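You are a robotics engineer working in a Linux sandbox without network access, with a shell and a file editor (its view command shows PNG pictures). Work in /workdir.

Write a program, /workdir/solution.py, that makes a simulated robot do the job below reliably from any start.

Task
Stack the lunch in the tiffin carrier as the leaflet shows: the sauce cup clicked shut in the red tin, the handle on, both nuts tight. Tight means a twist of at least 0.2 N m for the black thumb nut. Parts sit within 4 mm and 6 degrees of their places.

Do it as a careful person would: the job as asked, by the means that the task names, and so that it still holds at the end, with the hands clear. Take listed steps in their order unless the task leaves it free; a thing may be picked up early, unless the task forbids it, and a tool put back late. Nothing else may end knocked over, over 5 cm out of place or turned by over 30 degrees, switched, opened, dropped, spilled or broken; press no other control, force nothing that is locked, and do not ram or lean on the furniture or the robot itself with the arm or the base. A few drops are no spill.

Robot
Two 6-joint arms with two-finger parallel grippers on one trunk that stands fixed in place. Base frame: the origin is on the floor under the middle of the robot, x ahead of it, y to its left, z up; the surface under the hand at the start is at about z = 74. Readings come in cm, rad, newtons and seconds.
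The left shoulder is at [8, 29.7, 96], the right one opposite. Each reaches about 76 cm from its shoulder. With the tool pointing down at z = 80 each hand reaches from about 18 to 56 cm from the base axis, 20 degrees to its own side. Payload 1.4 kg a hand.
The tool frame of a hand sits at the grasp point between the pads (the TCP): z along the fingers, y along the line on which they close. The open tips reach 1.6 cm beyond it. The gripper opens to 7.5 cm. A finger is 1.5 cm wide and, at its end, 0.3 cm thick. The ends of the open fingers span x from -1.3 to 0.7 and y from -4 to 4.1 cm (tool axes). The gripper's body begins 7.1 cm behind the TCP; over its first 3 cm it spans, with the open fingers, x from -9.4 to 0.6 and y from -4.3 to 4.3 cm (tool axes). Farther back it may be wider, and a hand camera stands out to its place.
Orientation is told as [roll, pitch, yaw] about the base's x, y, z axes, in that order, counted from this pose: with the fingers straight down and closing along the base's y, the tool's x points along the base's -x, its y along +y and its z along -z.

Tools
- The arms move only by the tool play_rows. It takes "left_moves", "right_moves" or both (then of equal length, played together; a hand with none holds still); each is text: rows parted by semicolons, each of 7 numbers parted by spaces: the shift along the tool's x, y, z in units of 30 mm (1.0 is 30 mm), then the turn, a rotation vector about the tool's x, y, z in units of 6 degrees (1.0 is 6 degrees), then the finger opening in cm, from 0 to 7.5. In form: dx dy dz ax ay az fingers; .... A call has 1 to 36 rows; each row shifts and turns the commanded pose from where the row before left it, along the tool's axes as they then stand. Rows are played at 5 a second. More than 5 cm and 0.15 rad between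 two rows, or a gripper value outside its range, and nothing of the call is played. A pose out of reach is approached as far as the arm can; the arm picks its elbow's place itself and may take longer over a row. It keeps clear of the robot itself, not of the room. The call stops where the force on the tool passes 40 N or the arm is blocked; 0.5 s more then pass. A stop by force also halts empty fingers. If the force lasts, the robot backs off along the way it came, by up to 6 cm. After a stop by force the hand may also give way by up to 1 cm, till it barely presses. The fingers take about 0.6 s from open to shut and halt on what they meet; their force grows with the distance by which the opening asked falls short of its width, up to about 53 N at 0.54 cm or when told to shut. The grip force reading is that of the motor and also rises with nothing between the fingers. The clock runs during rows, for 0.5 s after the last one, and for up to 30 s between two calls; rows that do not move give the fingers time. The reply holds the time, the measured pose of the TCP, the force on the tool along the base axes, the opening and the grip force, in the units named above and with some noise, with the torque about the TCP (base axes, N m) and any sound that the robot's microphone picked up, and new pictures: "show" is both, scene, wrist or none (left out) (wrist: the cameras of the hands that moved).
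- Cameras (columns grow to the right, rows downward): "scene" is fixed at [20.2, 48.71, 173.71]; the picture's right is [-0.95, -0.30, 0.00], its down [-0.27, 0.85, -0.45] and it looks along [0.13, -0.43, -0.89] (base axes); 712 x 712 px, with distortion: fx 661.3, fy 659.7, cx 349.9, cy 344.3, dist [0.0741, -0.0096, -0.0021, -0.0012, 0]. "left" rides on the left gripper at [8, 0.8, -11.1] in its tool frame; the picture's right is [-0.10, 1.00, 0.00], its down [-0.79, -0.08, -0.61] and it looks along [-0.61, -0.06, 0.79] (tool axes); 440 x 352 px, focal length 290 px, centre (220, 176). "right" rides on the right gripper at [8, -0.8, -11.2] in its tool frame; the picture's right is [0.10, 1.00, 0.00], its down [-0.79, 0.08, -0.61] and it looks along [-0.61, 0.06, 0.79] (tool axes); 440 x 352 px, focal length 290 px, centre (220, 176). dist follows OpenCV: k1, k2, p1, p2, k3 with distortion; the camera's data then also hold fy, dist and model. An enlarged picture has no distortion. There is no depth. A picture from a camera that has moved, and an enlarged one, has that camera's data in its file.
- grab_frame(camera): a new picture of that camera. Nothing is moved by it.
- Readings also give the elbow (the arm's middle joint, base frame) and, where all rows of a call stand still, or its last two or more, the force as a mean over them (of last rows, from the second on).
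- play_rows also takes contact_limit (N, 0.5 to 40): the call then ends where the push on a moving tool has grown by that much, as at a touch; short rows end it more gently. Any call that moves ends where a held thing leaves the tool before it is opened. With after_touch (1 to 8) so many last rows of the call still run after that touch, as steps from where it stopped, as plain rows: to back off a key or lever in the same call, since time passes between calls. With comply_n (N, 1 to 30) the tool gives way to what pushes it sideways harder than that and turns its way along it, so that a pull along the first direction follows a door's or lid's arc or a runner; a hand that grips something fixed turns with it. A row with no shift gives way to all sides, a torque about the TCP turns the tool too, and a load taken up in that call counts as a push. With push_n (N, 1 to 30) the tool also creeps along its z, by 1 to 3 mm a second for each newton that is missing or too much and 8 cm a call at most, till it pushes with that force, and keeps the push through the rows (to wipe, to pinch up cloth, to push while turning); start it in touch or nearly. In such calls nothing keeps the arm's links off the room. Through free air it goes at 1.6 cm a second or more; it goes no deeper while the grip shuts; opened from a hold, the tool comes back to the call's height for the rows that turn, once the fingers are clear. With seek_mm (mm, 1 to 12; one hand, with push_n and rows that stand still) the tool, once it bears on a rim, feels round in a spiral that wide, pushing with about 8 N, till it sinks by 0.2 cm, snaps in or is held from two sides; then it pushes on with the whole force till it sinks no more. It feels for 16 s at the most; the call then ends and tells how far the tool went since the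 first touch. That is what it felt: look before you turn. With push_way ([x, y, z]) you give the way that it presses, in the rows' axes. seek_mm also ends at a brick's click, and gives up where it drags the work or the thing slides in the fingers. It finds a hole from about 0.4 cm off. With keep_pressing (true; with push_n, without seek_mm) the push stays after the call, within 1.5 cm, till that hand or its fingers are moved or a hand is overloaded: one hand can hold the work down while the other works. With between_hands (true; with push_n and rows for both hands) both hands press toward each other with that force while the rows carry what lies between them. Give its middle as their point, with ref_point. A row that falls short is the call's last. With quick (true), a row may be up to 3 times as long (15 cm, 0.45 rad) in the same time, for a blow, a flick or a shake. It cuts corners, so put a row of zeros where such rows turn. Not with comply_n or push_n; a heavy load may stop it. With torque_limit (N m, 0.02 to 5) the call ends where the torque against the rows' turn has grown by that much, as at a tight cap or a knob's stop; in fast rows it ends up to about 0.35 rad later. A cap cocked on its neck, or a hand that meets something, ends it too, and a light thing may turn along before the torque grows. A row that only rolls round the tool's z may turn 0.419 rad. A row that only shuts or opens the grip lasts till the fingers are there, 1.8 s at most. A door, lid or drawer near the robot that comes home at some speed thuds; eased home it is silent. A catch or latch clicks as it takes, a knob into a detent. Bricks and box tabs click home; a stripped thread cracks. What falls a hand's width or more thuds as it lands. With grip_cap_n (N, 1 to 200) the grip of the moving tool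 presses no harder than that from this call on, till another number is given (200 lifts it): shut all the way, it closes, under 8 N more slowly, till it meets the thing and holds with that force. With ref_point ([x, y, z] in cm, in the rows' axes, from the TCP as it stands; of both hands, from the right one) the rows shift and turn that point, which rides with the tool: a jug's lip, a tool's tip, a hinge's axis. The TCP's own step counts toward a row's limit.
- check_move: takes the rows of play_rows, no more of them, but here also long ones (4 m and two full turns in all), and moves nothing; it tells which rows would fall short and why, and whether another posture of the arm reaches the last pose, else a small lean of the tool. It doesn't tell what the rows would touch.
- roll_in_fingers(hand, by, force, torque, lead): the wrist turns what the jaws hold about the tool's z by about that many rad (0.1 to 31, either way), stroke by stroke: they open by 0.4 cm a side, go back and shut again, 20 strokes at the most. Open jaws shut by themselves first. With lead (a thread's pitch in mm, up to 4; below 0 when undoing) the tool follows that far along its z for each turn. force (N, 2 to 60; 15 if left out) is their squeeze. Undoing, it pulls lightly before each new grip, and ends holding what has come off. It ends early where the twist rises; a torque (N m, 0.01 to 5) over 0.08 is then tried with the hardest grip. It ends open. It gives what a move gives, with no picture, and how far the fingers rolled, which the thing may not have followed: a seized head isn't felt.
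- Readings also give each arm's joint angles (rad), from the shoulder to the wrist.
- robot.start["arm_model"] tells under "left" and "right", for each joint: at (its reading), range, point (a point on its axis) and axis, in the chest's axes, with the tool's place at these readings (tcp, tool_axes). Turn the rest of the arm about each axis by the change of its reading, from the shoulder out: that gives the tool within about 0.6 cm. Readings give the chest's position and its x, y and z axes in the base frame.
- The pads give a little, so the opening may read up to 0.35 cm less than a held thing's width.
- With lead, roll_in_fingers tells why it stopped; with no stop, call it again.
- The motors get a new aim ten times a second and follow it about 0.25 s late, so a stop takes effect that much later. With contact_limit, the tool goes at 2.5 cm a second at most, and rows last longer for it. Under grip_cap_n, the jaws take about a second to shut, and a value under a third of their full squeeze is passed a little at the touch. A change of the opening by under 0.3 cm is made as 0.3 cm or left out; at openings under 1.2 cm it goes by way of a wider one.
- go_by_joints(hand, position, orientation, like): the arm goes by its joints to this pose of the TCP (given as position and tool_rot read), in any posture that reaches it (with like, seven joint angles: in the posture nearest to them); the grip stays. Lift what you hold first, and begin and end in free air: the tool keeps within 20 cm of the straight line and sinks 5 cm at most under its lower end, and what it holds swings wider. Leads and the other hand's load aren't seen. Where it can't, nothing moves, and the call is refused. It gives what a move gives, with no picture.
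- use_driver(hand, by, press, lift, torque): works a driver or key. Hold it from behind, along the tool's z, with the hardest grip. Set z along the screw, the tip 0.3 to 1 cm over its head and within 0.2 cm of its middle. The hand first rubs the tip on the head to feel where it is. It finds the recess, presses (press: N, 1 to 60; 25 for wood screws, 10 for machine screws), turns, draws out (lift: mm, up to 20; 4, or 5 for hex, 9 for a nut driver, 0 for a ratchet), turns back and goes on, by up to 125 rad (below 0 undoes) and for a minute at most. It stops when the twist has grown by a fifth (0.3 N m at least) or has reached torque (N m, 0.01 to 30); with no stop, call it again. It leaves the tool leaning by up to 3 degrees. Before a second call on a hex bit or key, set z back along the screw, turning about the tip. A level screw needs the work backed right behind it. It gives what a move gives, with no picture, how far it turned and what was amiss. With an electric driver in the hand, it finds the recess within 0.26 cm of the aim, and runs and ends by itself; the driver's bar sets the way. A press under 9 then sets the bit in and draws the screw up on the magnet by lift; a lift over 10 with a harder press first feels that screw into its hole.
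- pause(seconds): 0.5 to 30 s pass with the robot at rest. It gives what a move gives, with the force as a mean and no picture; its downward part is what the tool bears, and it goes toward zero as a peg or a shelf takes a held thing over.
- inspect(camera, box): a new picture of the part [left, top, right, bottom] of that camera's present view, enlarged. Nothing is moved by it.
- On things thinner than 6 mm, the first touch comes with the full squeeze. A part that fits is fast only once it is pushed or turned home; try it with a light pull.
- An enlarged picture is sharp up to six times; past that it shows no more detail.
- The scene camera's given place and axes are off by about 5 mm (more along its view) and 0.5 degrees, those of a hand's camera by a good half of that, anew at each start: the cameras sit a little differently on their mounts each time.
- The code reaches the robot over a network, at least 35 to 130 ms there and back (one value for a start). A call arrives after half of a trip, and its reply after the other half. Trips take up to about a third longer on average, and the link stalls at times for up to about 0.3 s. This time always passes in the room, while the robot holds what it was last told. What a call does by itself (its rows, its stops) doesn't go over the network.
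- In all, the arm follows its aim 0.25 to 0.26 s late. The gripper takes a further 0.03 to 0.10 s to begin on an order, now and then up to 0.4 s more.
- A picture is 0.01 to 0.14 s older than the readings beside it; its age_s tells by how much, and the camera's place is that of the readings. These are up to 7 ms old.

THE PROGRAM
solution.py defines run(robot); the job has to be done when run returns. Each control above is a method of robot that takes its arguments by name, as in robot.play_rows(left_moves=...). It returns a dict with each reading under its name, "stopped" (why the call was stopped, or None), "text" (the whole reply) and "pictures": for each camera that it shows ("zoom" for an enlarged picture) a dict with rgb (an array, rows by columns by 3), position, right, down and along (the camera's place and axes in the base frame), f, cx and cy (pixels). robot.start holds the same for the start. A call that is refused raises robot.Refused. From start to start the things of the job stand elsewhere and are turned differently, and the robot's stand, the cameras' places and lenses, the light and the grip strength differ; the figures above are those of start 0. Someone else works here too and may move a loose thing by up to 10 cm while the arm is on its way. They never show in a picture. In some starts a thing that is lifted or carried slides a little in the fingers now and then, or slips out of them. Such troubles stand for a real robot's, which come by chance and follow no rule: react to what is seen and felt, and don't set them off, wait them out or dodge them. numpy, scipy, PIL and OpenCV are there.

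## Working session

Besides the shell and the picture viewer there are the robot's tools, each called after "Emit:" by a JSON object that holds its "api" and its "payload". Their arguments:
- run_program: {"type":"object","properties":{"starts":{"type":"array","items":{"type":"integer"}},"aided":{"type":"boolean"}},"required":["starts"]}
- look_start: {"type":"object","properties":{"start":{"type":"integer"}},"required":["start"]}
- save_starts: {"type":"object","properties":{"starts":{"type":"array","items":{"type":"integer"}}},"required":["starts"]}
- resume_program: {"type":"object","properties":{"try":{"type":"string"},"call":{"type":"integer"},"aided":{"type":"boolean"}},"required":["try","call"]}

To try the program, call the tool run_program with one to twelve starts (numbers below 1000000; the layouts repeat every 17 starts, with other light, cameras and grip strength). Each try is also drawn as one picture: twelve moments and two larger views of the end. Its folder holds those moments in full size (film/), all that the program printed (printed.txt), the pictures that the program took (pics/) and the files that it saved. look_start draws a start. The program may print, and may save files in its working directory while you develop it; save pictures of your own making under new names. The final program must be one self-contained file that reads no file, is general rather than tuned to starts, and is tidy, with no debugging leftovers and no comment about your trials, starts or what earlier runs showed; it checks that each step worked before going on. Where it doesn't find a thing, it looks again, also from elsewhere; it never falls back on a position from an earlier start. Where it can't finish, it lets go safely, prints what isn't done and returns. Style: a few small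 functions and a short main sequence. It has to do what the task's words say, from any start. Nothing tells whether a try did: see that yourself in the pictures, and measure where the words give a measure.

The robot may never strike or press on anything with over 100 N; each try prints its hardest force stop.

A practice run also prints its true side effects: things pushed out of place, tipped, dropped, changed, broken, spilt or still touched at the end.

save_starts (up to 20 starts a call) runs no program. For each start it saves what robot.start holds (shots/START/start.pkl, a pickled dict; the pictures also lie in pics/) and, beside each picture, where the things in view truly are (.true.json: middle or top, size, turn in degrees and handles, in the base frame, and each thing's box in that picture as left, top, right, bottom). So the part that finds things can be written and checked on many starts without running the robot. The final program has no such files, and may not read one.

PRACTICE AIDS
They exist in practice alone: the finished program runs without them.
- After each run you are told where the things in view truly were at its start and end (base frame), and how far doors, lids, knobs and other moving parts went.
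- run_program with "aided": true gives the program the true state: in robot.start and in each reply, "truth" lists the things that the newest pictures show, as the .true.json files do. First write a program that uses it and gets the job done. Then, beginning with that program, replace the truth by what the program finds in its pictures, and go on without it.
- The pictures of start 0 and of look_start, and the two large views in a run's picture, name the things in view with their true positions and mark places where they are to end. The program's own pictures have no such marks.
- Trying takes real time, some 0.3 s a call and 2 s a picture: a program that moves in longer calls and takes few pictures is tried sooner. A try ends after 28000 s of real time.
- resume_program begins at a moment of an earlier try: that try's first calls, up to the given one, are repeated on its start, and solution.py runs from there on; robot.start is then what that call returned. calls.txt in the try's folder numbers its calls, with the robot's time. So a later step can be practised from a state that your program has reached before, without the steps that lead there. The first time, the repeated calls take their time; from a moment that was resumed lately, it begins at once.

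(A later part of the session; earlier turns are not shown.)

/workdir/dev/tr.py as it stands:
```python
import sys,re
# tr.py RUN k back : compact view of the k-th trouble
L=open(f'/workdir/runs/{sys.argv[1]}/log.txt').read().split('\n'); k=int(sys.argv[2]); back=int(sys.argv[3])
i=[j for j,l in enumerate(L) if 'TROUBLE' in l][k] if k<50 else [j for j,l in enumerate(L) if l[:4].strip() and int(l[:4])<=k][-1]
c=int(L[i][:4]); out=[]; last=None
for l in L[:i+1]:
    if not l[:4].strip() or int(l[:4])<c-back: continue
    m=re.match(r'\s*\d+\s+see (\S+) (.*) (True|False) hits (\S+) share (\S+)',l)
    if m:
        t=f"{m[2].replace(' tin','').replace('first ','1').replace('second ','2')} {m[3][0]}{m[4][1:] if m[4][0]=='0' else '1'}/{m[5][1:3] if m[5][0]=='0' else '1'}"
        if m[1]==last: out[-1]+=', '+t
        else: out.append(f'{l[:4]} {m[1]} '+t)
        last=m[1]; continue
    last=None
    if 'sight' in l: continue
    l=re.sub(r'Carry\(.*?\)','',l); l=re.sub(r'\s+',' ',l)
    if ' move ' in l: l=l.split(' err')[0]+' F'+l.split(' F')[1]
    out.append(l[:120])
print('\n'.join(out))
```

Emit:
{"api": "run_program", "payload": {"starts": [92,100,90,94,88,96,98,87,89,91,93,95], "aided": false}}

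```text
start 92: the program ran to its end; ended at 2049 s after 882 calls; force stops 0; side effects: none; picture: runs/028_start92/film.png
truly, at the start (base frame, cm): tiffin frame middle [39.4, -0.4, 83.6], turned -93.0 degrees; yellow rice tin middle [28.9, 23.0, 76.9], turned -91.0 degrees; green adobo tin middle [42.9, 22.8, 76.9], turned -91.0 degrees; red sauce tin middle [31.4, -34.7, 76.9], turned -93.0 degrees; sauce cup middle [27.1, 36.5, 75.8], turned 89.0 degrees; tiffin lid middle [45.7, -33.8, 75.9], turned -107.0 degrees; carrying handle middle [39.0, -21.0, 78.5], turned -3.0 degrees; sauce cup lid middle [35.1, 36.4, 74.9], turned 89.0 degrees; black thumb nut middle [40.9, 36.3, 75.2], turned 89.0 degrees; black thumb nut middle [47.8, 38.1, 75.2], turned 83.0 degrees; brown tray middle [38.5, -31.0, 75.0], turned -93.0 degrees; grey tray middle [35.9, 26.9, 74.7], turned -91.0 degrees
truly, at the end (base frame, cm): tiffin frame middle [34.0, -0.9, 83.6], turned -87.0 degrees; yellow rice tin middle [34.0, -0.8, 77.1], turned 93.0 degrees; green adobo tin middle [34.1, -0.9, 81.7], turned -87.0 degrees; red sauce tin middle [34.0, -0.9, 86.3], turned -87.0 degrees; tiffin lid middle [34.0, -0.9, 89.7], turned -43.0 degrees; carrying handle middle [34.0, -0.8, 92.5], turned 93.0 degrees; black thumb nut middle [33.6, 6.1, 92.7], turned -4.0 degrees; black thumb nut middle [34.4, -7.9, 92.7], turned 37.0 degrees; brown tray middle [38.5, -31.0, 75.0], turned -93.0 degrees; grey tray middle [35.9, 26.9, 74.7], turned -91.0 degrees
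ALL DONE []
cpu 253 calls 882

start 100: the program ran to its end; ended at 1874 s after 840 calls; force stops 0; side effects: none; picture: runs/028_start100/film.png
truly, at the start (base frame, cm): tiffin frame middle [29.2, -8.1, 83.6], turned 115.0 degrees; yellow rice tin middle [28.5, 19.8, 76.9], turned -94.0 degrees; green adobo tin middle [41.8, 19.7, 76.9], turned -87.0 degrees; red sauce tin middle [25.3, -42.2, 76.9], turned -90.0 degrees; sauce cup middle [25.8, 33.1, 75.8], turned 102.0 degrees; tiffin lid middle [40.6, -37.8, 75.9], turned -110.0 degrees; carrying handle middle [32.4, -28.2, 78.5], turned 0.0 degrees; sauce cup lid middle [33.2, 32.9, 74.9], turned 93.0 degrees; black thumb nut middle [39.0, 33.1, 75.2], turned 93.0 degrees; black thumb nut middle [47.0, 34.5, 75.2], turned -69.0 degrees; grey tray middle [34.6, 23.4, 74.7], turned -87.0 degrees; brown tray middle [32.3, -38.2, 75.0], turned -90.0 degrees; leaflet middle [67.2, 2.3, 87.3], turned -85.0 degrees
truly, at the end (base frame, cm): tiffin frame middle [32.7, -4.0, 83.6], turned 119.0 degrees; yellow rice tin middle [32.7, -3.9, 77.1], turned -61.0 degrees; green adobo tin middle [32.7, -4.0, 81.7], turned -61.0 degrees; red sauce tin middle [32.7, -4.1, 86.3], turned 119.0 degrees; tiffin lid middle [32.7, -4.1, 89.7], turned -51.0 degrees; carrying handle middle [32.7, -3.9, 92.5], turned -60.0 degrees; black thumb nut middle [29.3, 2.1, 92.7], turned -53.0 degrees; black thumb nut middle [36.2, -10.1, 92.7], turned -150.0 degrees; brown tray middle [32.3, -38.3, 75.0], turned -90.0 degrees; grey tray middle [34.6, 23.4, 74.7], turned -87.0 degrees
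ALL DONE []
cpu 215 calls 840

start 90: the program ran to its end; ended at 2479 s after 1144 calls; force stops 0; side effects: none; picture: runs/028_start90/film.png
truly, at the start (base frame, cm): tiffin frame middle [44.8, -23.1, 83.6], turned -85.0 degrees; yellow rice tin middle [38.9, 2.8, 76.9], turned -91.0 degrees; green adobo tin middle [52.9, 2.7, 76.9], turned -91.0 degrees; red sauce tin middle [41.6, -55.8, 76.9], turned -84.0 degrees; sauce cup middle [37.1, 16.3, 75.8], turned 89.0 degrees; tiffin lid middle [55.2, -52.8, 75.9], turned 173.0 degrees; carrying handle middle [47.1, -41.1, 78.5], turned 6.0 degrees; sauce cup lid middle [45.1, 16.2, 74.9], turned 89.0 degrees; black thumb nut middle [50.9, 16.2, 75.2], turned 89.0 degrees; black thumb nut middle [56.4, 16.1, 75.2], turned 89.0 degrees; brown tray middle [48.2, -51.0, 75.0], turned -84.0 degrees
truly, at the end (base frame, cm): tiffin frame middle [36.2, -18.2, 83.6], turned -62.0 degrees; yellow rice tin middle [36.3, -18.2, 77.1], turned -62.0 degrees; green adobo tin middle [36.2, -18.3, 81.7], turned -62.0 degrees; red sauce tin middle [36.1, -18.3, 86.3], turned -62.0 degrees; sauce cup middle [36.2, -18.3, 85.9], turned -18.0 degrees; tiffin lid middle [36.1, -18.3, 89.7], turned -158.0 degrees; carrying handle middle [36.2, -18.3, 92.5], turned 118.0 degrees; sauce cup lid middle [36.2, -18.3, 87.1], turned 13.0 degrees; black thumb nut middle [39.5, -24.4, 92.7], turned 34.0 degrees; black thumb nut middle [33.0, -12.0, 92.7], turned -53.0 degrees; brown tray middle [48.2, -51.0, 75.0], turned -84.0 degrees
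Trouble: the frame is not where it was
Trouble: the seat of the cup cannot be watched
Trouble: the frame is not where it was
Trouble: the frame is not where it was
ALL DONE []
cpu 373 calls 1144

start 94: the program ran to its end; ended at 2069 s after 966 calls; force stops 0; side effects: none; picture: runs/028_start94/film.png
truly, at the start (base frame, cm): tiffin frame middle [53.0, -6.7, 83.6], turned 6.0 degrees; yellow rice tin middle [39.4, 18.5, 76.9], turned -91.0 degrees; green adobo tin middle [53.4, 18.3, 76.9], turned -91.0 degrees; red sauce tin middle [44.0, -43.8, 76.9], turned -84.0 degrees; sauce cup middle [38.3, 33.1, 75.8], turned -81.0 degrees; tiffin lid middle [58.9, -46.1, 75.9], turned 172.0 degrees; carrying handle middle [49.5, -29.1, 78.5], turned 6.0 degrees; sauce cup lid middle [45.6, 31.9, 74.9], turned 89.0 degrees; black thumb nut middle [51.8, 34.2, 75.2], turned 40.0 degrees; black thumb nut middle [57.0, 33.3, 75.2], turned 50.0 degrees; grey tray middle [46.4, 22.4, 74.7], turned -91.0 degrees; brown tray middle [50.6, -39.0, 75.0], turned -84.0 degrees
truly, at the end (base frame, cm): tiffin frame middle [38.3, -11.1, 83.6], turned -61.0 degrees; yellow rice tin middle [38.4, -11.1, 77.1], turned -61.0 degrees; green adobo tin middle [38.3, -11.2, 81.7], turned -60.0 degrees; red sauce tin middle [38.3, -11.2, 86.3], turned 120.0 degrees; tiffin lid middle [38.4, -11.2, 89.7], turned -143.0 degrees; carrying handle middle [38.3, -11.2, 92.5], turned -61.0 degrees; black thumb nut middle [41.7, -17.2, 92.7], turned 65.0 degrees; black thumb nut middle [34.8, -5.0, 92.7], turned 9.0 degrees; brown tray middle [50.6, -39.0, 75.0], turned -84.0 degrees
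ALL DONE []
cpu 294 calls 966

start 88: the program ran to its end; ended at 2059 s after 918 calls; force stops 0; side effects: none; picture: runs/028_start88/film.png
truly, at the start (base frame, cm): tiffin frame middle [37.0, -18.9, 83.6], turned 68.0 degrees; yellow rice tin middle [30.4, 5.3, 76.9], turned -88.0 degrees; green adobo tin middle [44.4, 5.8, 76.9], turned -88.0 degrees; red sauce tin middle [31.8, -56.9, 76.9], turned -103.0 degrees; sauce cup middle [27.9, 18.8, 75.8], turned 92.0 degrees; tiffin lid middle [46.2, -57.6, 75.9], turned -171.0 degrees; carrying handle middle [41.7, -44.7, 78.5], turned -13.0 degrees; sauce cup lid middle [35.9, 19.0, 74.9], turned 92.0 degrees; black thumb nut middle [41.7, 19.3, 75.2], turned 92.0 degrees; black thumb nut middle [46.2, 18.1, 75.2], turned -47.0 degrees; grey tray middle [37.2, 9.6, 74.7], turned -88.0 degrees; brown tray middle [39.5, -54.5, 75.0], turned -103.0 degrees; leaflet middle [70.7, -21.0, 87.3], turned -92.0 degrees
truly, at the end (base frame, cm): tiffin frame middle [32.8, -15.4, 83.6], turned 82.0 degrees; yellow rice tin middle [32.7, -15.4, 77.1], turned -98.0 degrees; green adobo tin middle [32.7, -15.3, 81.7], turned -98.0 degrees; red sauce tin middle [32.8, -15.4, 86.3], turned -98.0 degrees; tiffin lid middle [32.7, -15.4, 89.7], turned -120.0 degrees; carrying handle middle [32.8, -15.3, 92.5], turned 82.0 degrees; sauce cup lid middle [32.7, -15.2, 87.1], turned -21.0 degrees; black thumb nut middle [31.8, -22.3, 92.7], turned -19.0 degrees; black thumb nut middle [33.7, -8.4, 92.7], turned 158.0 degrees; brown tray middle [39.5, -54.5, 75.0], turned -103.0 degrees
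ALL DONE []
cpu 266 calls 918

start 96: the program ran to its end; ended at 1618 s after 740 calls; force stops 0; side effects: none; picture: runs/028_start96/film.png
truly, at the start (base frame, cm): tiffin frame middle [45.3, -14.9, 83.6], turned -60.0 degrees; yellow rice tin middle [43.0, 10.1, 76.9], turned -90.0 degrees; green adobo tin middle [57.0, 10.0, 76.9], turned -90.0 degrees; red sauce tin middle [39.1, -52.9, 76.9], turned 157.0 degrees; sauce cup middle [41.1, 23.6, 75.8], turned 90.0 degrees; tiffin lid middle [54.7, -54.5, 75.9], turned 77.0 degrees; carrying handle middle [51.4, -38.3, 78.5], turned -13.0 degrees; sauce cup lid middle [49.1, 23.6, 74.9], turned 90.0 degrees; black thumb nut middle [57.3, 26.8, 75.2], turned 174.0 degrees; black thumb nut middle [60.0, 22.5, 75.2], turned 122.0 degrees; brown tray middle [49.1, -48.0, 75.0], turned -104.0 degrees
truly, at the end (base frame, cm): tiffin frame middle [37.5, -11.8, 83.6], turned -57.0 degrees; yellow rice tin middle [37.5, -11.9, 77.1], turned -57.0 degrees; green adobo tin middle [37.7, -11.8, 81.7], turned -57.0 degrees; red sauce tin middle [37.5, -11.7, 86.3], turned -57.0 degrees; tiffin lid middle [37.4, -11.8, 89.7], turned 138.0 degrees; carrying handle middle [54.1, -30.8, 75.5], turned -41.0 degrees; black thumb nut middle [57.3, 26.8, 75.2], turned 174.0 degrees; black thumb nut middle [60.0, 22.5, 75.2], turned 122.0 degrees; brown tray middle [49.1, -48.0, 75.0], turned -104.0 degrees
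Trouble: the green tin could not be lined up
Trouble: stopped in row 10 (right hand): the held thing left the tool; the commanded pose is now the measured one
Trouble: the handle is not to be seen
Trouble: the handle is not to be seen
Trouble: the handle is not to be seen
Trouble: the handle is not to be seen
Trouble: the handle is not to be seen
UNDONE [('install', 'handle')]
cpu 335 calls 740

start 98: the program ran to its end; ended at 2083 s after 976 calls; force stops 0; side effects: none; picture: runs/028_start98/film.png
truly, at the start (base frame, cm): tiffin frame middle [44.3, -15.5, 83.6], turned 114.0 degrees; yellow rice tin middle [35.4, 10.5, 76.9], turned -88.0 degrees; green adobo tin middle [49.4, 11.1, 76.9], turned -88.0 degrees; red sauce tin middle [36.3, -49.2, 76.9], turned -91.0 degrees; sauce cup middle [33.1, 26.4, 75.8], turned 156.0 degrees; tiffin lid middle [50.3, -50.5, 75.9], turned 89.0 degrees; carrying handle middle [43.6, -35.4, 78.5], turned -1.0 degrees; sauce cup lid middle [40.9, 24.3, 74.9], turned 92.0 degrees; black thumb nut middle [46.7, 24.5, 75.2], turned 92.0 degrees; black thumb nut middle [52.2, 24.7, 75.2], turned 92.0 degrees; brown tray middle [43.4, -45.4, 75.0], turned -91.0 degrees; grey tray middle [42.3, 14.8, 74.7], turned -88.0 degrees
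truly, at the end (base frame, cm): tiffin frame middle [32.8, -10.1, 83.6], turned 113.0 degrees; yellow rice tin middle [32.7, -10.0, 77.1], turned -67.0 degrees; green adobo tin middle [32.7, -10.1, 81.7], turned -67.0 degrees; red sauce tin middle [32.7, -10.1, 86.3], turned -67.0 degrees; tiffin lid middle [32.6, -10.2, 89.7], turned 141.0 degrees; carrying handle middle [32.7, -10.1, 92.5], turned -67.0 degrees; black thumb nut middle [30.0, -3.6, 92.7], turned -9.0 degrees; black thumb nut middle [35.5, -16.5, 92.7], turned -6.0 degrees; brown tray middle [43.4, -45.4, 75.0], turned -91.0 degrees
Trouble: the red tin is not where it was
ALL DONE []
cpu 253 calls 976

start 87: the program ran to its end; ended at 2072 s after 971 calls; force stops 0; side effects: none; picture: runs/028_start87/film.png
truly, at the start (base frame, cm): tiffin frame middle [47.7, -17.1, 83.6], turned 77.0 degrees; yellow rice tin middle [39.0, 9.2, 76.9], turned -83.0 degrees; green adobo tin middle [52.9, 10.9, 76.9], turned -83.0 degrees; red sauce tin middle [38.0, -51.9, 76.9], turned -87.0 degrees; sauce cup middle [35.3, 22.3, 75.8], turned 97.0 degrees; tiffin lid middle [52.4, -50.6, 75.9], turned 103.0 degrees; carrying handle middle [42.2, -37.6, 78.5], turned 13.0 degrees; sauce cup lid middle [43.3, 23.3, 74.9], turned 97.0 degrees; black thumb nut middle [49.0, 24.0, 75.2], turned 97.0 degrees; black thumb nut middle [55.3, 25.3, 75.2], turned 124.0 degrees; brown tray middle [44.5, -47.3, 75.0], turned -77.0 degrees
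truly, at the end (base frame, cm): tiffin frame middle [32.0, -12.2, 83.6], turned 107.0 degrees; yellow rice tin middle [31.9, -12.2, 77.1], turned -73.0 degrees; green adobo tin middle [32.0, -12.3, 81.7], turned -73.0 degrees; red sauce tin middle [32.0, -12.2, 86.3], turned -74.0 degrees; tiffin lid middle [31.9, -12.2, 89.7], turned 148.0 degrees; carrying handle middle [31.9, -12.2, 92.5], turned 107.0 degrees; black thumb nut middle [29.9, -5.5, 92.7], turned -17.0 degrees; black thumb nut middle [34.0, -18.9, 92.7], turned 125.0 degrees; brown tray middle [44.5, -47.3, 75.0], turned -77.0 degrees
Trouble: the lid is not where it was
ALL DONE []
cpu 269 calls 971

start 89: the program ran to its end; ended at 2103 s after 966 calls; force stops 0; side effects: none; picture: runs/028_start89/film.png
truly, at the start (base frame, cm): tiffin frame middle [34.9, -14.7, 83.6], turned -49.0 degrees; yellow rice tin middle [30.3, 11.0, 76.9], turned -90.0 degrees; green adobo tin middle [44.3, 11.0, 76.9], turned -90.0 degrees; red sauce tin middle [34.5, -52.2, 76.9], turned -94.0 degrees; sauce cup middle [28.3, 24.5, 75.8], turned 90.0 degrees; tiffin lid middle [48.4, -54.1, 75.9], turned 86.0 degrees; carrying handle middle [42.3, -38.7, 78.5], turned -4.0 degrees; sauce cup lid middle [36.3, 24.5, 74.9], turned 90.0 degrees; black thumb nut middle [42.1, 24.5, 75.2], turned 90.0 degrees; black thumb nut middle [47.6, 24.5, 75.2], turned 90.0 degrees; grey tray middle [37.3, 15.0, 74.7], turned -90.0 degrees; brown tray middle [41.7, -48.7, 75.0], turned -94.0 degrees; leaflet middle [72.3, -23.8, 87.3], turned -81.0 degrees
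truly, at the end (base frame, cm): tiffin frame middle [32.4, -9.2, 83.6], turned -72.0 degrees; yellow rice tin middle [32.5, -9.2, 77.1], turned -72.0 degrees; green adobo tin middle [32.4, -9.3, 81.7], turned -72.0 degrees; red sauce tin middle [32.5, -9.3, 86.3], turned -72.0 degrees; tiffin lid middle [32.5, -9.4, 89.7], turned 150.0 degrees; carrying handle middle [32.4, -9.1, 92.5], turned -72.0 degrees; black thumb nut middle [30.2, -2.5, 92.7], turned -10.0 degrees; black thumb nut middle [34.6, -15.8, 92.7], turned -70.0 degrees; brown tray middle [41.7, -48.7, 75.0], turned -94.0 degrees
Trouble: stopped in row 5 (right hand): the held thing left the tool; the commanded pose is now the measured one
ALL DONE []
cpu 277 calls 966

start 91: the program ran to its end; ended at 1866 s after 837 calls; force stops 0; side effects: none; picture: runs/028_start91/film.png
truly, at the start (base frame, cm): tiffin frame middle [48.9, -1.0, 83.6], turned 66.0 degrees; yellow rice tin middle [40.0, 23.5, 76.9], turned -90.0 degrees; green adobo tin middle [54.0, 23.6, 76.9], turned -90.0 degrees; red sauce tin middle [41.7, -37.6, 76.9], turned -94.0 degrees; sauce cup middle [38.0, 37.0, 75.8], turned 90.0 degrees; tiffin lid middle [55.6, -39.6, 75.9], turned 86.0 degrees; carrying handle middle [49.7, -24.1, 78.5], turned -4.0 degrees; sauce cup lid middle [46.0, 37.0, 74.9], turned 90.0 degrees; black thumb nut middle [51.8, 37.0, 75.2], turned 90.0 degrees; black thumb nut middle [57.3, 37.1, 75.2], turned 90.0 degrees; brown tray middle [49.0, -34.1, 75.0], turned -94.0 degrees; grey tray middle [47.0, 27.5, 74.7], turned -90.0 degrees
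truly, at the end (base frame, cm): tiffin frame middle [38.3, -0.6, 83.6], turned 84.0 degrees; yellow rice tin middle [38.2, -0.6, 77.1], turned -96.0 degrees; green adobo tin middle [38.3, -0.5, 81.7], turned -96.0 degrees; red sauce tin middle [38.2, -0.6, 86.3], turned -96.0 degrees; tiffin lid middle [38.1, -0.6, 89.7], turned 140.0 degrees; carrying handle middle [38.3, -0.5, 92.5], turned 84.0 degrees; black thumb nut middle [39.0, 6.4, 92.7], turned -43.0 degrees; black thumb nut middle [37.6, -7.5, 92.7], turned 0.0 degrees; brown tray middle [49.0, -34.1, 75.0], turned -94.0 degrees; grey tray middle [47.0, 27.5, 74.7], turned -90.0 degrees
ALL DONE []
cpu 233 calls 837

start 93: the program ran to its end; ended at 2023 s after 953 calls; force stops 0; side effects: none; picture: runs/028_start93/film.png
truly, at the start (base frame, cm): tiffin frame middle [48.4, -13.8, 83.6], turned 120.0 degrees; yellow rice tin middle [37.4, 16.6, 76.9], turned -91.0 degrees; green adobo tin middle [51.4, 16.4, 76.9], turned -91.0 degrees; red sauce tin middle [35.7, -45.8, 76.9], turned -97.0 degrees; sauce cup middle [35.5, 30.1, 75.8], turned 89.0 degrees; tiffin lid middle [50.1, -43.4, 75.9], turned -180.0 degrees; carrying handle middle [44.4, -32.8, 78.5], turned -7.0 degrees; sauce cup lid middle [43.6, 32.0, 74.9], turned -4.0 degrees; black thumb nut middle [49.3, 31.6, 75.2], turned -29.0 degrees; black thumb nut middle [56.3, 29.0, 75.2], turned -167.0 degrees; brown tray middle [43.2, -42.8, 75.0], turned -97.0 degrees; grey tray middle [44.4, 20.5, 74.7], turned -91.0 degrees
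truly, at the end (base frame, cm): tiffin frame middle [33.5, -4.1, 83.6], turned 111.0 degrees; yellow rice tin middle [33.4, -4.2, 77.1], turned -69.0 degrees; green adobo tin middle [33.6, -4.2, 81.7], turned 111.0 degrees; red sauce tin middle [33.5, -4.2, 86.3], turned -70.0 degrees; tiffin lid middle [33.4, -4.2, 89.7], turned -130.0 degrees; carrying handle middle [33.5, -4.1, 92.5], turned -69.0 degrees; black thumb nut middle [31.0, 2.4, 92.7], turned -95.0 degrees; black thumb nut middle [36.0, -10.7, 92.7], turned 98.0 degrees; brown tray middle [43.2, -42.8, 75.0], turned -97.0 degrees
Trouble: the red tin is not where it was
ALL DONE []
cpu 243 calls 953

start 95: the program ran to its end; ended at 1933 s after 889 calls; force stops 0; side effects: none; picture: runs/028_start95/film.png
truly, at the start (base frame, cm): tiffin frame middle [50.2, -2.5, 83.6], turned -41.0 degrees; yellow rice tin middle [35.4, 21.5, 76.9], turned -95.0 degrees; green adobo tin middle [49.3, 20.1, 76.9], turned -95.0 degrees; red sauce tin middle [35.3, -42.5, 76.9], turned -88.0 degrees; sauce cup middle [32.4, 35.0, 75.8], turned 108.0 degrees; tiffin lid middle [49.0, -40.6, 75.9], turned 90.0 degrees; carrying handle middle [42.1, -25.6, 78.5], turned 0.0 degrees; sauce cup lid middle [45.9, 33.5, 74.9], turned 139.0 degrees; black thumb nut middle [51.7, 31.5, 75.2], turned 169.0 degrees; black thumb nut middle [56.5, 33.2, 75.2], turned -70.0 degrees; grey tray middle [42.7, 24.8, 74.7], turned -95.0 degrees; brown tray middle [42.0, -35.6, 75.0], turned -90.0 degrees
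truly, at the end (base frame, cm): tiffin frame middle [34.3, 0.8, 83.6], turned -91.0 degrees; yellow rice tin middle [34.4, 0.9, 77.1], turned -91.0 degrees; green adobo tin middle [34.3, 0.8, 81.7], turned -91.0 degrees; red sauce tin middle [34.3, 0.9, 86.3], turned 88.0 degrees; tiffin lid middle [34.4, 0.9, 89.7], turned 147.0 degrees; carrying handle middle [34.3, 0.7, 92.5], turned 89.0 degrees; black thumb nut middle [34.5, 7.8, 92.7], turned 101.0 degrees; black thumb nut middle [34.2, -6.2, 92.7], turned 171.0 degrees; brown tray middle [42.0, -35.6, 75.0], turned -90.0 degrees; grey tray middle [42.7, 24.8, 74.7], turned -95.0 degrees
Trouble: the second nut is not where it was
ALL DONE []
cpu 240 calls 889
```

```bash
cd /workdir
python3 dev/tr.py 028_start96 1 22 | cut -c1-140 | tail -26; grep -n "CHECKPOINT" runs/028_start96/log.txt | tail -9; ls runs/028_start96/film
```

```text
 569 move r by [0. 0. 4.] F [0.8, -0.3, -2.9] w 4.56
 570 > confirm right lid
 571 r#202 lid T.89/.8, frame T.87/.2, 1rod T1/1, 2rod T1/.9
 572 l#203 lid T.76/1, red T.94/.3, frame T.97/.2, green T.97/.2, 1rod T.97/.7, 2rod T.95/.6
 572 seated lid True [ 0.03 -0.09 0.08] tilt 0.2
 572 CHECKPOINT step8
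 572 > seat_part handle
 572 > within_reach handle
 575 carry_to_seat handle [ 51.44 -39.39 74.36]/166 -> 
 575 > post_watcher handle
 578 l#204 lid T.98/.9, frame T.91/.3, green T.86/.4, red T.84/.3, yellow T.95/.2, 1rod T1/1, 2rod T.71/1
 579 l#205 lid T.98/.9, frame T.97/.1, 1rod T1/1, 2rod T.72/1
 579 > approach right handle [0.52 0.1 7.77]/-3 5.000
 580 > go right [ 50.9 -39.35 86.62]/163
 582 move r by [ 0.02 -0.49 0.06] F [-6.6, 2.4, -0.7] w 4.96
 583 r#206 handle T.96/.5
 584 move r by [-0.29 0.26 -1.62] F [2.8, -1.2, 0.1] w 4.96
 585 r#207 handle T.97/.5
 586 move r by [ 0.06 -0.04 -2.79] F [0.0, -0.4, 1.6] w 4.96
 587 move r by [-0.16 0.12 -0.14] F [-0.2, 0.3, 2.3] w 4.96
 587 > grip right handle
 589 move r by [0. 0. 3.] F [0.0, 0.2, -3.7] w 1.51
 589 > check_hold right handle
 590 > go right [ 36.98 -12.28 103. ]/120
 591 !! play_rows stopped in row 10 (right hand): the held thing left the tool; the commanded pose is now the measured o
 591 TROUBLE in go: stopped in row 10 (right hand): the held thing left the tool; the commanded pose is now the measured
830: 454 CHECKPOINT step6
941: 511 CHECKPOINT step7
1114: 572 CHECKPOINT step8
1145: 591 CHECKPOINT trouble591
1202: 627 CHECKPOINT trouble627
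1255: 655 CHECKPOINT trouble655
1310: 679 CHECKPOINT trouble679
1371: 709 CHECKPOINT trouble709
1426: 740 CHECKPOINT trouble740
00_0s.png
01_41s.png
02_96s.png
03_154s.png
04_226s.png
05_365s.png
06_518s.png
07_815s.png
08_960s.png
09_1128s.png
10_1414s.png
11_1618s.png
```

View /workdir/runs/028_start96/film.png

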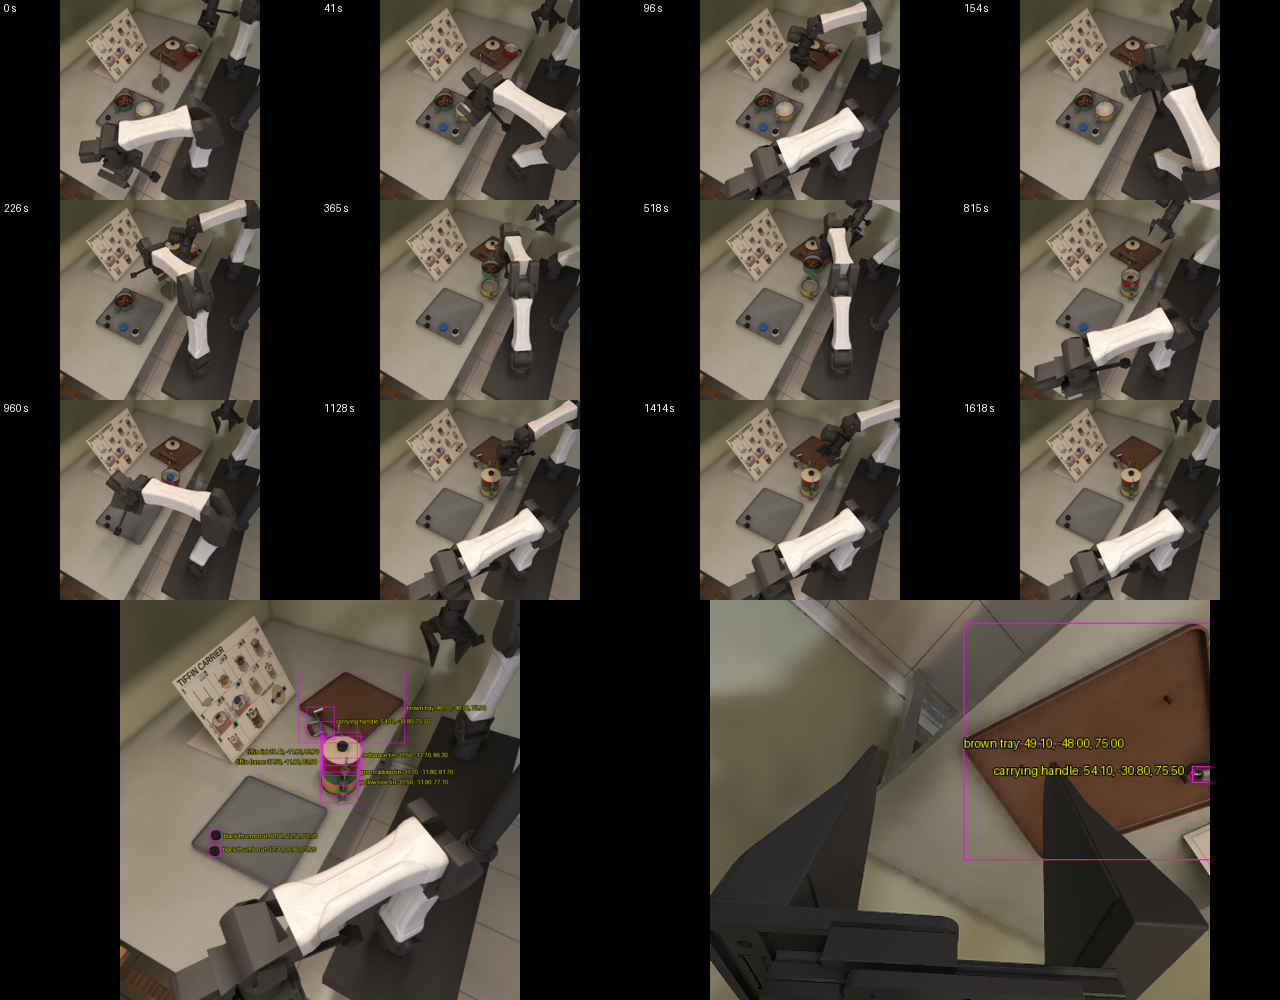

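```bash
cd /workdir && wc -l src/*.py && cat build.sh && cat src/p1*.py src/p2*.py
```

```text
  109 src/p1_geom.py
  205 src/p2_shapes.py
  186 src/p3_view.py
  201 src/p4_world.py
  209 src/p5_arm.py
  134 src/p6_look.py
  183 src/p7_plan.py
  202 src/p8_skills.py
  205 src/p9_job.py
 1634 total
#!/bin/bash
cat /workdir/src/p*.py "$@" > /workdir/solution.py
"""Stacks the lunch in the tiffin carrier. Lengths are in cm, angles in rad, forces in N.

Wire models of the things are fitted to the hand cameras' pictures. A Kalman filter folds the fits
into one estimate of where the things are and how far the arms' readings are off.
"""
import itertools
from collections import namedtuple

import cv2
import numpy as np
from scipy.spatial import ConvexHull
from scipy.spatial.transform import Rotation

TABLE = 74.0
TRAY_FLOOR, TRAY_HALF = 0.4, 14.5
ROD, ROD_TOP = 7.0, 19.2
TRAYS = ('grey tray', 'brown tray')
RODS = ('first rod', 'second rod')
NUTS = ('first nut', 'second nut')
DEG = np.pi / 180

Grip = namedtuple('Grip', 'width opening tips force')
Seat = namedtuple('Seat', 'base height stations marks')


class Trouble(Exception):
    """A step did not work."""


# ---------------------------------------------------------------- poses and kinematics

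def pose(place=(0, 0, 0), turn=(0, 0, 0)):
    T = np.eye(4)
    T[:3, :3], T[:3, 3] = cv2.Rodrigues(np.array(turn, float))[0], place
    return T


def inv(T):
    return np.linalg.inv(T)


def twist(T):
    return np.r_[T[:3, 3], Rotation.from_matrix(T[:3, :3]).as_rotvec()]


def apply(T, X):
    return np.asarray(X, float) @ T[:3, :3].T + T[:3, 3]


def wrap(angle):
    return (angle + np.pi) % (2 * np.pi) - np.pi


def level(x, y, z, yaw=0.0):
    return pose((x, y, z), (0, 0, yaw))


def yaw_of(T):
    return np.arctan2(T[1, 0], T[0, 0])


def raised(T, height):
    return pose((0, 0, height)) @ T


def gap(A, B):
    """The distance and the angle between two poses."""
    d = twist(inv(A) @ B)
    return np.linalg.norm(d[:3]), np.linalg.norm(d[3:])


DOWN = pose(turn=(0, np.pi, 0))


def tool_pose(place, yaw=0.0, tilt=0.0, lean=0.0):
    """Fingers down; a tilt above 0 points them away from the camera's side."""
    return level(*place, yaw) @ pose(turn=(0, -tilt, 0)) @ pose(turn=(lean, 0, 0)) @ DOWN


UPPER_ARM, FOREARM, BEND = 26.4, np.hypot(6, 24.5), np.arctan2(6, 24.5)
TOOL = pose((4.4, 0, 16.63))
LIMITS = np.array([[-1.9, 1.9], [-1.53, 2.06], [BEND, 3.05], [-1.53, 1.53], [-1.53, 1.53], [-2.06, 2.06]])


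def links(q):
    """The poses of upper arm, forearm, wrist and tool in the arm's own base frame."""
    upper = level(0, 0, 0, q[0]) @ pose((2, 0, 0), (0, q[1], 0))
    fore = upper @ pose((0, 0, UPPER_ARM), (0, q[2], 0))
    wrist = fore @ pose((-6, 0, 24.5), (0, q[3], 0))
    return upper, fore, wrist, wrist @ pose((0, 0, 7.4), (q[4], 0, 0)) @ level(0, 0, 0, q[5]) @ TOOL


def joints(T):
    """The joint angles for a tool pose in the arm's own base frame; out of reach, the elbow is straight."""
    x, y, z = apply(T, -TOOL[:3, 3])
    heading = np.arctan2(y, x)
    R = level(0, 0, 0, -heading)[:3, :3] @ T[:3, :3]
    pitch = np.arctan2(R[0, 2], R[2, 2]) % (2 * np.pi)
    out, up = np.hypot(x, y) - 2 - 7.4 * np.sin(pitch), z - 7.4 * np.cos(pitch)
    elbow = np.arccos(np.clip((out ** 2 + up ** 2 - UPPER_ARM ** 2 - FOREARM ** 2) / (2 * UPPER_ARM * FOREARM), -1, 1))
    shoulder = np.arctan2(out, up) - np.arctan2(FOREARM * np.sin(elbow), UPPER_ARM + FOREARM * np.cos(elbow))
    return np.array([heading, shoulder, elbow + BEND, pitch - shoulder - elbow - BEND,
                     -np.arcsin(np.clip(R[1, 2], -1, 1)), np.arctan2(R[1, 0], R[1, 1])])


def joint_room(q):
    """How far the joints are from their limits; a nearly straight elbow counts as a limit."""
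    return np.min(np.minimum(q - LIMITS[:, 0], LIMITS[:, 1] - q) - [0, 0, 0.2, 0, 0, 0])


# ---------------------------------------------------------------- models of the things and of the robot
# An edge is a function of the eye's place and a spacing. It gives points, their tangents, the outward
# direction, a sign (1: brighter outside, -1: darker outside, 0: either) and a weight.

def ring(z, r, x=0.0, side=0, sign=0, span=1.45, keep=None, weight=1.0):
    """A level circle; side 1 is its half toward the eye, -1 its far half."""
    def sample(eye, step):
        half = span if side else np.pi
        n = max(int(2 * half * r / step), 10)
        a = np.arctan2(eye[1], eye[0] - x) + np.pi * (side < 0) + half * (2 * (np.arange(n) + 0.5) / n - 1)
        if keep:
            a = a[keep(r * np.cos(a) + x, r * np.sin(a))]
        out = np.c_[np.cos(a), np.sin(a), 0 * a]
        return out * r + [x, 0, z], np.c_[-out[:, 1], out[:, 0], 0 * a], out, sign, weight
    return sample


def line(a, b, weight=1.0):
    a, b = np.array(a, float), np.array(b, float)

    def sample(eye, step):
        n = max(int(np.linalg.norm(b - a) / step), 3)
        along = np.tile((b - a) / np.linalg.norm(b - a), (n, 1))
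        return a + np.outer((np.arange(n) + 0.5) / n, b - a), along, along, 0, weight
    return sample


def outline(a, b, r, sign=0, weight=1.0):
    """The two sides of a cylinder with the axis a-b, as they show from the eye."""
    def sample(eye, step):
        X, along = line(a, b)(eye, step)[:2]
        toward = eye - a - along[0] * ((eye - a) @ along[0])
        c = min(r / np.linalg.norm(toward), 1.0)
        toward /= np.linalg.norm(toward)
        out = np.repeat([c * toward + s * np.sqrt(1 - c * c) * np.cross(along[0], toward) for s in (1, -1)], len(X), 0)
        return np.vstack([X, X]) + r * out, np.vstack([along, along]), out, sign, weight * (c < 1)
    return sample


def wall(z0, z1, r, x=0.0, **options):
    return outline([x, 0, z0], [x, 0, z1], r, **options)


def spread(a, b, step):
    return np.linspace(a, b, int(np.linalg.norm(np.subtract(b, a)) / step) + 2)


def ball_round(points):
    middle = (points.min(0) + points.max(0)) / 2
    return middle, np.linalg.norm(points - middle, axis=1).max() + 0.5


class Tube:
    """An upright cylinder, hollow if it has an inner radius."""

    def __init__(self, z0, z1, outer, inner=-1.0, x=0.0):
        self.z, self.outer, self.inner, self.x = np.array([z0, z1]), outer, inner, x
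        circles = [(z, outer) for z in spread(z0, z1, 0.8)] + [(z1, r) for r in spread(max(inner, 0), outer, 0.8)]
        self.points = np.vstack([ring(z, r, x)(np.ones(3), 0.5)[0] for z, r in circles])

    def hides(self, X, eye):
        d = eye - X
        t = np.sort(((self.z + [0.03, -0.03])[:, None] - X[:, 2]) / (d[:, 2] + 1e-9), 0).clip(0, 1)
        p, d = X[:, :2] - [self.x, 0], d[:, :2]
        nearest = np.clip(-(p * d).sum(1) / ((d * d).sum(1) + 1e-9), *t)
        first, last, least = (np.linalg.norm(p + d * s[:, None], axis=1) for s in (*t, nearest))
        return (t[1] > t[0]) & (least < self.outer - 0.03) & (np.maximum(first, last) > self.inner + 0.03)


class Block:
    """The convex hull of some corners; its shadow in a picture is taken wider by the halo."""

    def __init__(self, corners, halo=-0.03, step=0.5):
        hull = ConvexHull(corners)
        self.planes, self.halo = np.unique(hull.equations.round(5), axis=0), halo
        sides = {tuple(sorted(pair)) for face in hull.simplices for pair in itertools.combinations(face, 2)}
        self.points = np.vstack([spread(hull.points[a], hull.points[b], step) for a, b in sides])
        self.middle, self.size = ball_round(self.points)

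    def heights(self, X):
        return X @ self.planes[:, :3].T + self.planes[:, 3]

    def hides(self, X, eye):
        a, b = self.heights(X) - self.halo, self.heights(eye) - self.halo
        t = a / (a - b + 1e-12)
        return np.where(a > 0, np.where(b > 0, 2, t), 0).max(1) < np.where((b > 0) & (a <= 0), t, 1).min(1)


def box(x, y, z, **options):
    return Block(list(itertools.product(x, y, z)), **options)


class Shape:
    """Edges to fit, solids that hide and obstruct, and painted lines as (edge, colour).

    The period is the turn after which it looks the same (0: round), and the error is that of its measures.
    A fit counts if more than the given share of its edges is found.
    """

    def __init__(self, edges, solids, paint, period=0.0, error=0.02, share=0.6):
        self.edges, self.solids, self.paint, self.period, self.error, self.share = edges, solids, paint, period, error, share
        self.points = np.vstack([solid.points for solid in solids])
        self.middle, self.size = ball_round(self.points)
        self.radius, self.height = np.hypot(*self.points.T[:2]).max(), self.points[:, 2].max()

    def hides(self, X, eye):
        return np.any([solid.hides(X, eye) for solid in self.solids], 0)

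    def sample(self, edges, eye, step):
        parts = [edge(eye, step) for edge in edges]
        columns = [np.vstack([p[i] for p in parts]) for i in range(3)]
        columns += [np.concatenate([np.full(len(p[0]), p[i], float) for p in parts]) for i in (3, 4)]
        keep = ~self.hides(columns[0], eye) & (columns[4] > 0)
        return [column[keep] for column in columns]


def tin_shape(colour, filling):
    edges = [ring(5, 5.2, side=1, sign=-1), ring(4.79, 5.2, side=-1, sign=-1), ring(4.79, 5.5, side=1, sign=1),
             ring(5, 5.5, side=-1, sign=1), wall(0.6, 4.6, 5.5), ring(0.42, 5.5, side=1, weight=0.5)]
    solids = [Tube(0.4, 5, 5.5, 5.2), Tube(0, filling, 5.2)]
    for x in (-ROD, ROD):
        free = dict(keep=lambda a, b: np.abs(a) > 6.4)
        edges += [ring(4.66, 0.41, x, weight=2), ring(4.66, 1.15, x, weight=1.5, **free), ring(3.42, 1.15, x, 1, **free)]
        solids += [Tube(3.42, 4.66, 1.15, 0.41, x)]
    return Shape(edges, solids, [(ring(2.8, 5.5, side=1, span=0.8), colour)], np.pi)


def frame_shape():
    free = dict(keep=lambda a, b: np.abs(b) > 1.3)
    edges, solids = [ring(0.58, 5.8, **free), ring(0.03, 5.8, side=1, weight=0.5, **free)], [Tube(0, 0.58, 5.8)]
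    for s in (-1, 1):
        edges += [wall(1.0, ROD_TOP - 0.3, 0.295, s * ROD), ring(ROD_TOP, 0.17, s * ROD, side=-1, span=1.0)]
        edges += [line([s * 8.26, -1.1, 0.56], [s * 8.26, 1.1, 0.56])]
        edges += [line([s * 5.8, y, 0.56], [s * 8.2, y, 0.56]) for y in (-1.2, 1.2)]
        solids += [Tube(0, ROD_TOP - 0.1, 0.3, x=s * ROD), box((s * 5.7, s * 8.26), (-1.2, 1.2), (0, 0.56))]
    return Shape(edges, solids, [(ring(0.6, 4), 'grey')], np.pi)


def handle_shape():
    edges = [outline([-2.1, 0, 7.4], [2.1, 0, 7.4], 0.8)] + [line([-5.9, y, 3.48], [5.9, y, 3.48]) for y in (-0.8, 0.8)]
    grip = [(x, 0.8 * np.cos(a), 7.4 + 0.8 * np.sin(a)) for x in (-2.2, 2.2) for a in np.arange(8) * np.pi / 4]
    solids = [box((-6.2, 6.2), (-0.8, 0.8), (3.05, 3.5)), Block(grip)]
    for s in (-1, 1):
        x = s * ROD
        edges += [ring(3.5, 0.41, x, weight=2), ring(3.5, 1.0, x, keep=lambda a, b: np.abs(a) > 6.3, weight=1.5),
                  wall(0.2, 3.0, 1.0, x), ring(0, 1.0, x, side=1, weight=0.5)]
        solids += [Tube(0, 3.5, 1.0, 0.41, x), Tube(3.5, 7.6, 0.3, x=s * 2.7)]
    return Shape(edges, solids, [(line([-1.7, 0, 8.2], [1.7, 0, 8.2]), 'brown')], np.pi)


def open_fingers_shape():
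    """The outlines of the wide open fingers as the hand's camera sees them, in the tool's frame."""
    ends = [((0.72, 3.9, 1.3), (0.72, 4.41, -1.5)), ((0.72, 4.76, -2.3), (0.72, 5.68, -4.5)),
            ((-1.16, 3.75, 1.0), (-3.76, 3.75, -3.0)), ((0.72, 3.72, 1.2), (0.72, 3.87, 1.2))]
    return Shape([line(*np.multiply(pair, (1, s, 1))) for pair in ends for s in (-1, 1)],
                 [box((-0.1, 0.1), (-6, 6), (-4.5, 1.6), halo=-9)], [])


def tray_shape(colour):
    edges, solids = [], []
    for k in range(4):
        T = level(0, 0, 0, k * np.pi / 2)
        edges += [line(*apply(T, [(14.42, y, 1.35) for y in (-12.5, 12.5)]))]
        solids += [Block(apply(T, list(itertools.product((14.2, 14.5), (-14.5, 14.5), (0, 1.4)))), -0.1, 0.6)]
    return Shape(edges, solids, [(ring(TRAY_FLOOR, 12), colour)], np.pi / 2, 0.15)


NUT = Shape([ring(1.7, 1.1, side=-1, sign=1, span=0.9), wall(0.1, 1.3, 1.3, sign=1), ring(0.03, 1.3, side=1, sign=1)],
            [Tube(0, 1.4, 1.3), Tube(0, 1.7, 1.1)], [(ring(1.7, 0.7), 'black')], share=0.48)
ROD_END = Shape([wall(-3, -0.3, 0.295), ring(0, 0.17, side=-1, span=1.0)], [Tube(-3, -0.1, 0.1)], [])
SHAPES = {
    'yellow tin': tin_shape('yellow', 2.8),
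    'red tin': tin_shape('red', 0.6),
    'green tin': tin_shape('green', 2.8),
    'lid': Shape([ring(0.88, 5.67, sign=-1), wall(1.5, 2.8, 1.51, sign=1), ring(2.87, 1.51, side=-1, sign=1),
                  ring(1.46, 1.48, side=1, sign=1)], [Tube(0, 0.88, 5.65), Tube(0.88, 2.87, 1.5)],
                 [(ring(1.0, 4.2), 'cream'), (ring(2.9, 0.8), 'black')], error=0.04),
    'frame': frame_shape(),
    'grey tray': tray_shape('grey'),
    'brown tray': tray_shape('brown'),
    'handle': handle_shape(),
    'cap': Shape([ring(1.03, 2.38, side=-1), wall(0.1, 0.95, 2.4), ring(0.03, 2.4, side=1)], [Tube(0, 1.0, 2.38)],
                 [(ring(1.1, 1.5), 'blue')]),
    'cup': Shape([ring(2.8, 2.03, side=-1, sign=-1), ring(2.8, 1.84, side=1, sign=1), wall(0.3, 2.6, 2.05, sign=-1),
                  ring(0.08, 2.03, side=1, sign=-1)], [Tube(0, 2.8, 2.03, 1.84), Tube(0, 1.9, 2)],
                 [(ring(2.4, 0.6), 'sauce')], share=0.48),
    'first nut': NUT,
    'second nut': NUT,
    'first rod': ROD_END,
    'second rod': ROD_END,
    'left': open_fingers_shape(),
    'right': open_fingers_shape(),
}

PLATFORM, PEDESTAL = (17.0, 86.5), (11.0, 104.0)  # front and top of the robot's platform; radius and top of an arm's foot
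ROBOT_PART = dict(halo=0.3, step=1.5)
FINGERS = [Block([(x, s * y, z) for z, xs, ys in ((1.6, (-0.75, 0.7), (0, 0.3)), (-2, (-3.7, 0.7), (0, 0.9)),
                                                  (-6.6, (-9.4, 0.7), (0, 2.4))) for x in xs for y in ys], **ROBOT_PART)
           for s in (-1, 1)]
HAND = [box((-9.5, 1.1), (-4.8, 4.8), (-11, -6.6), **ROBOT_PART), box((-7.5, -1.3), (-3.1, 3.1), (-20, -11), **ROBOT_PART)]
CAMERA = box((0, 10.8), (-2.2, 2.2), (-13.8, -10.4), **ROBOT_PART)
ARM = [box((-4.5, 4.5), (-8.5, 8.5), (0, 33), **ROBOT_PART), box((-10, -1), (-4, 4), (-4, 28), **ROBOT_PART),
       box((-9.5, 3.5), (-3.6, 3.6), (-3.5, 11), **ROBOT_PART)]
```

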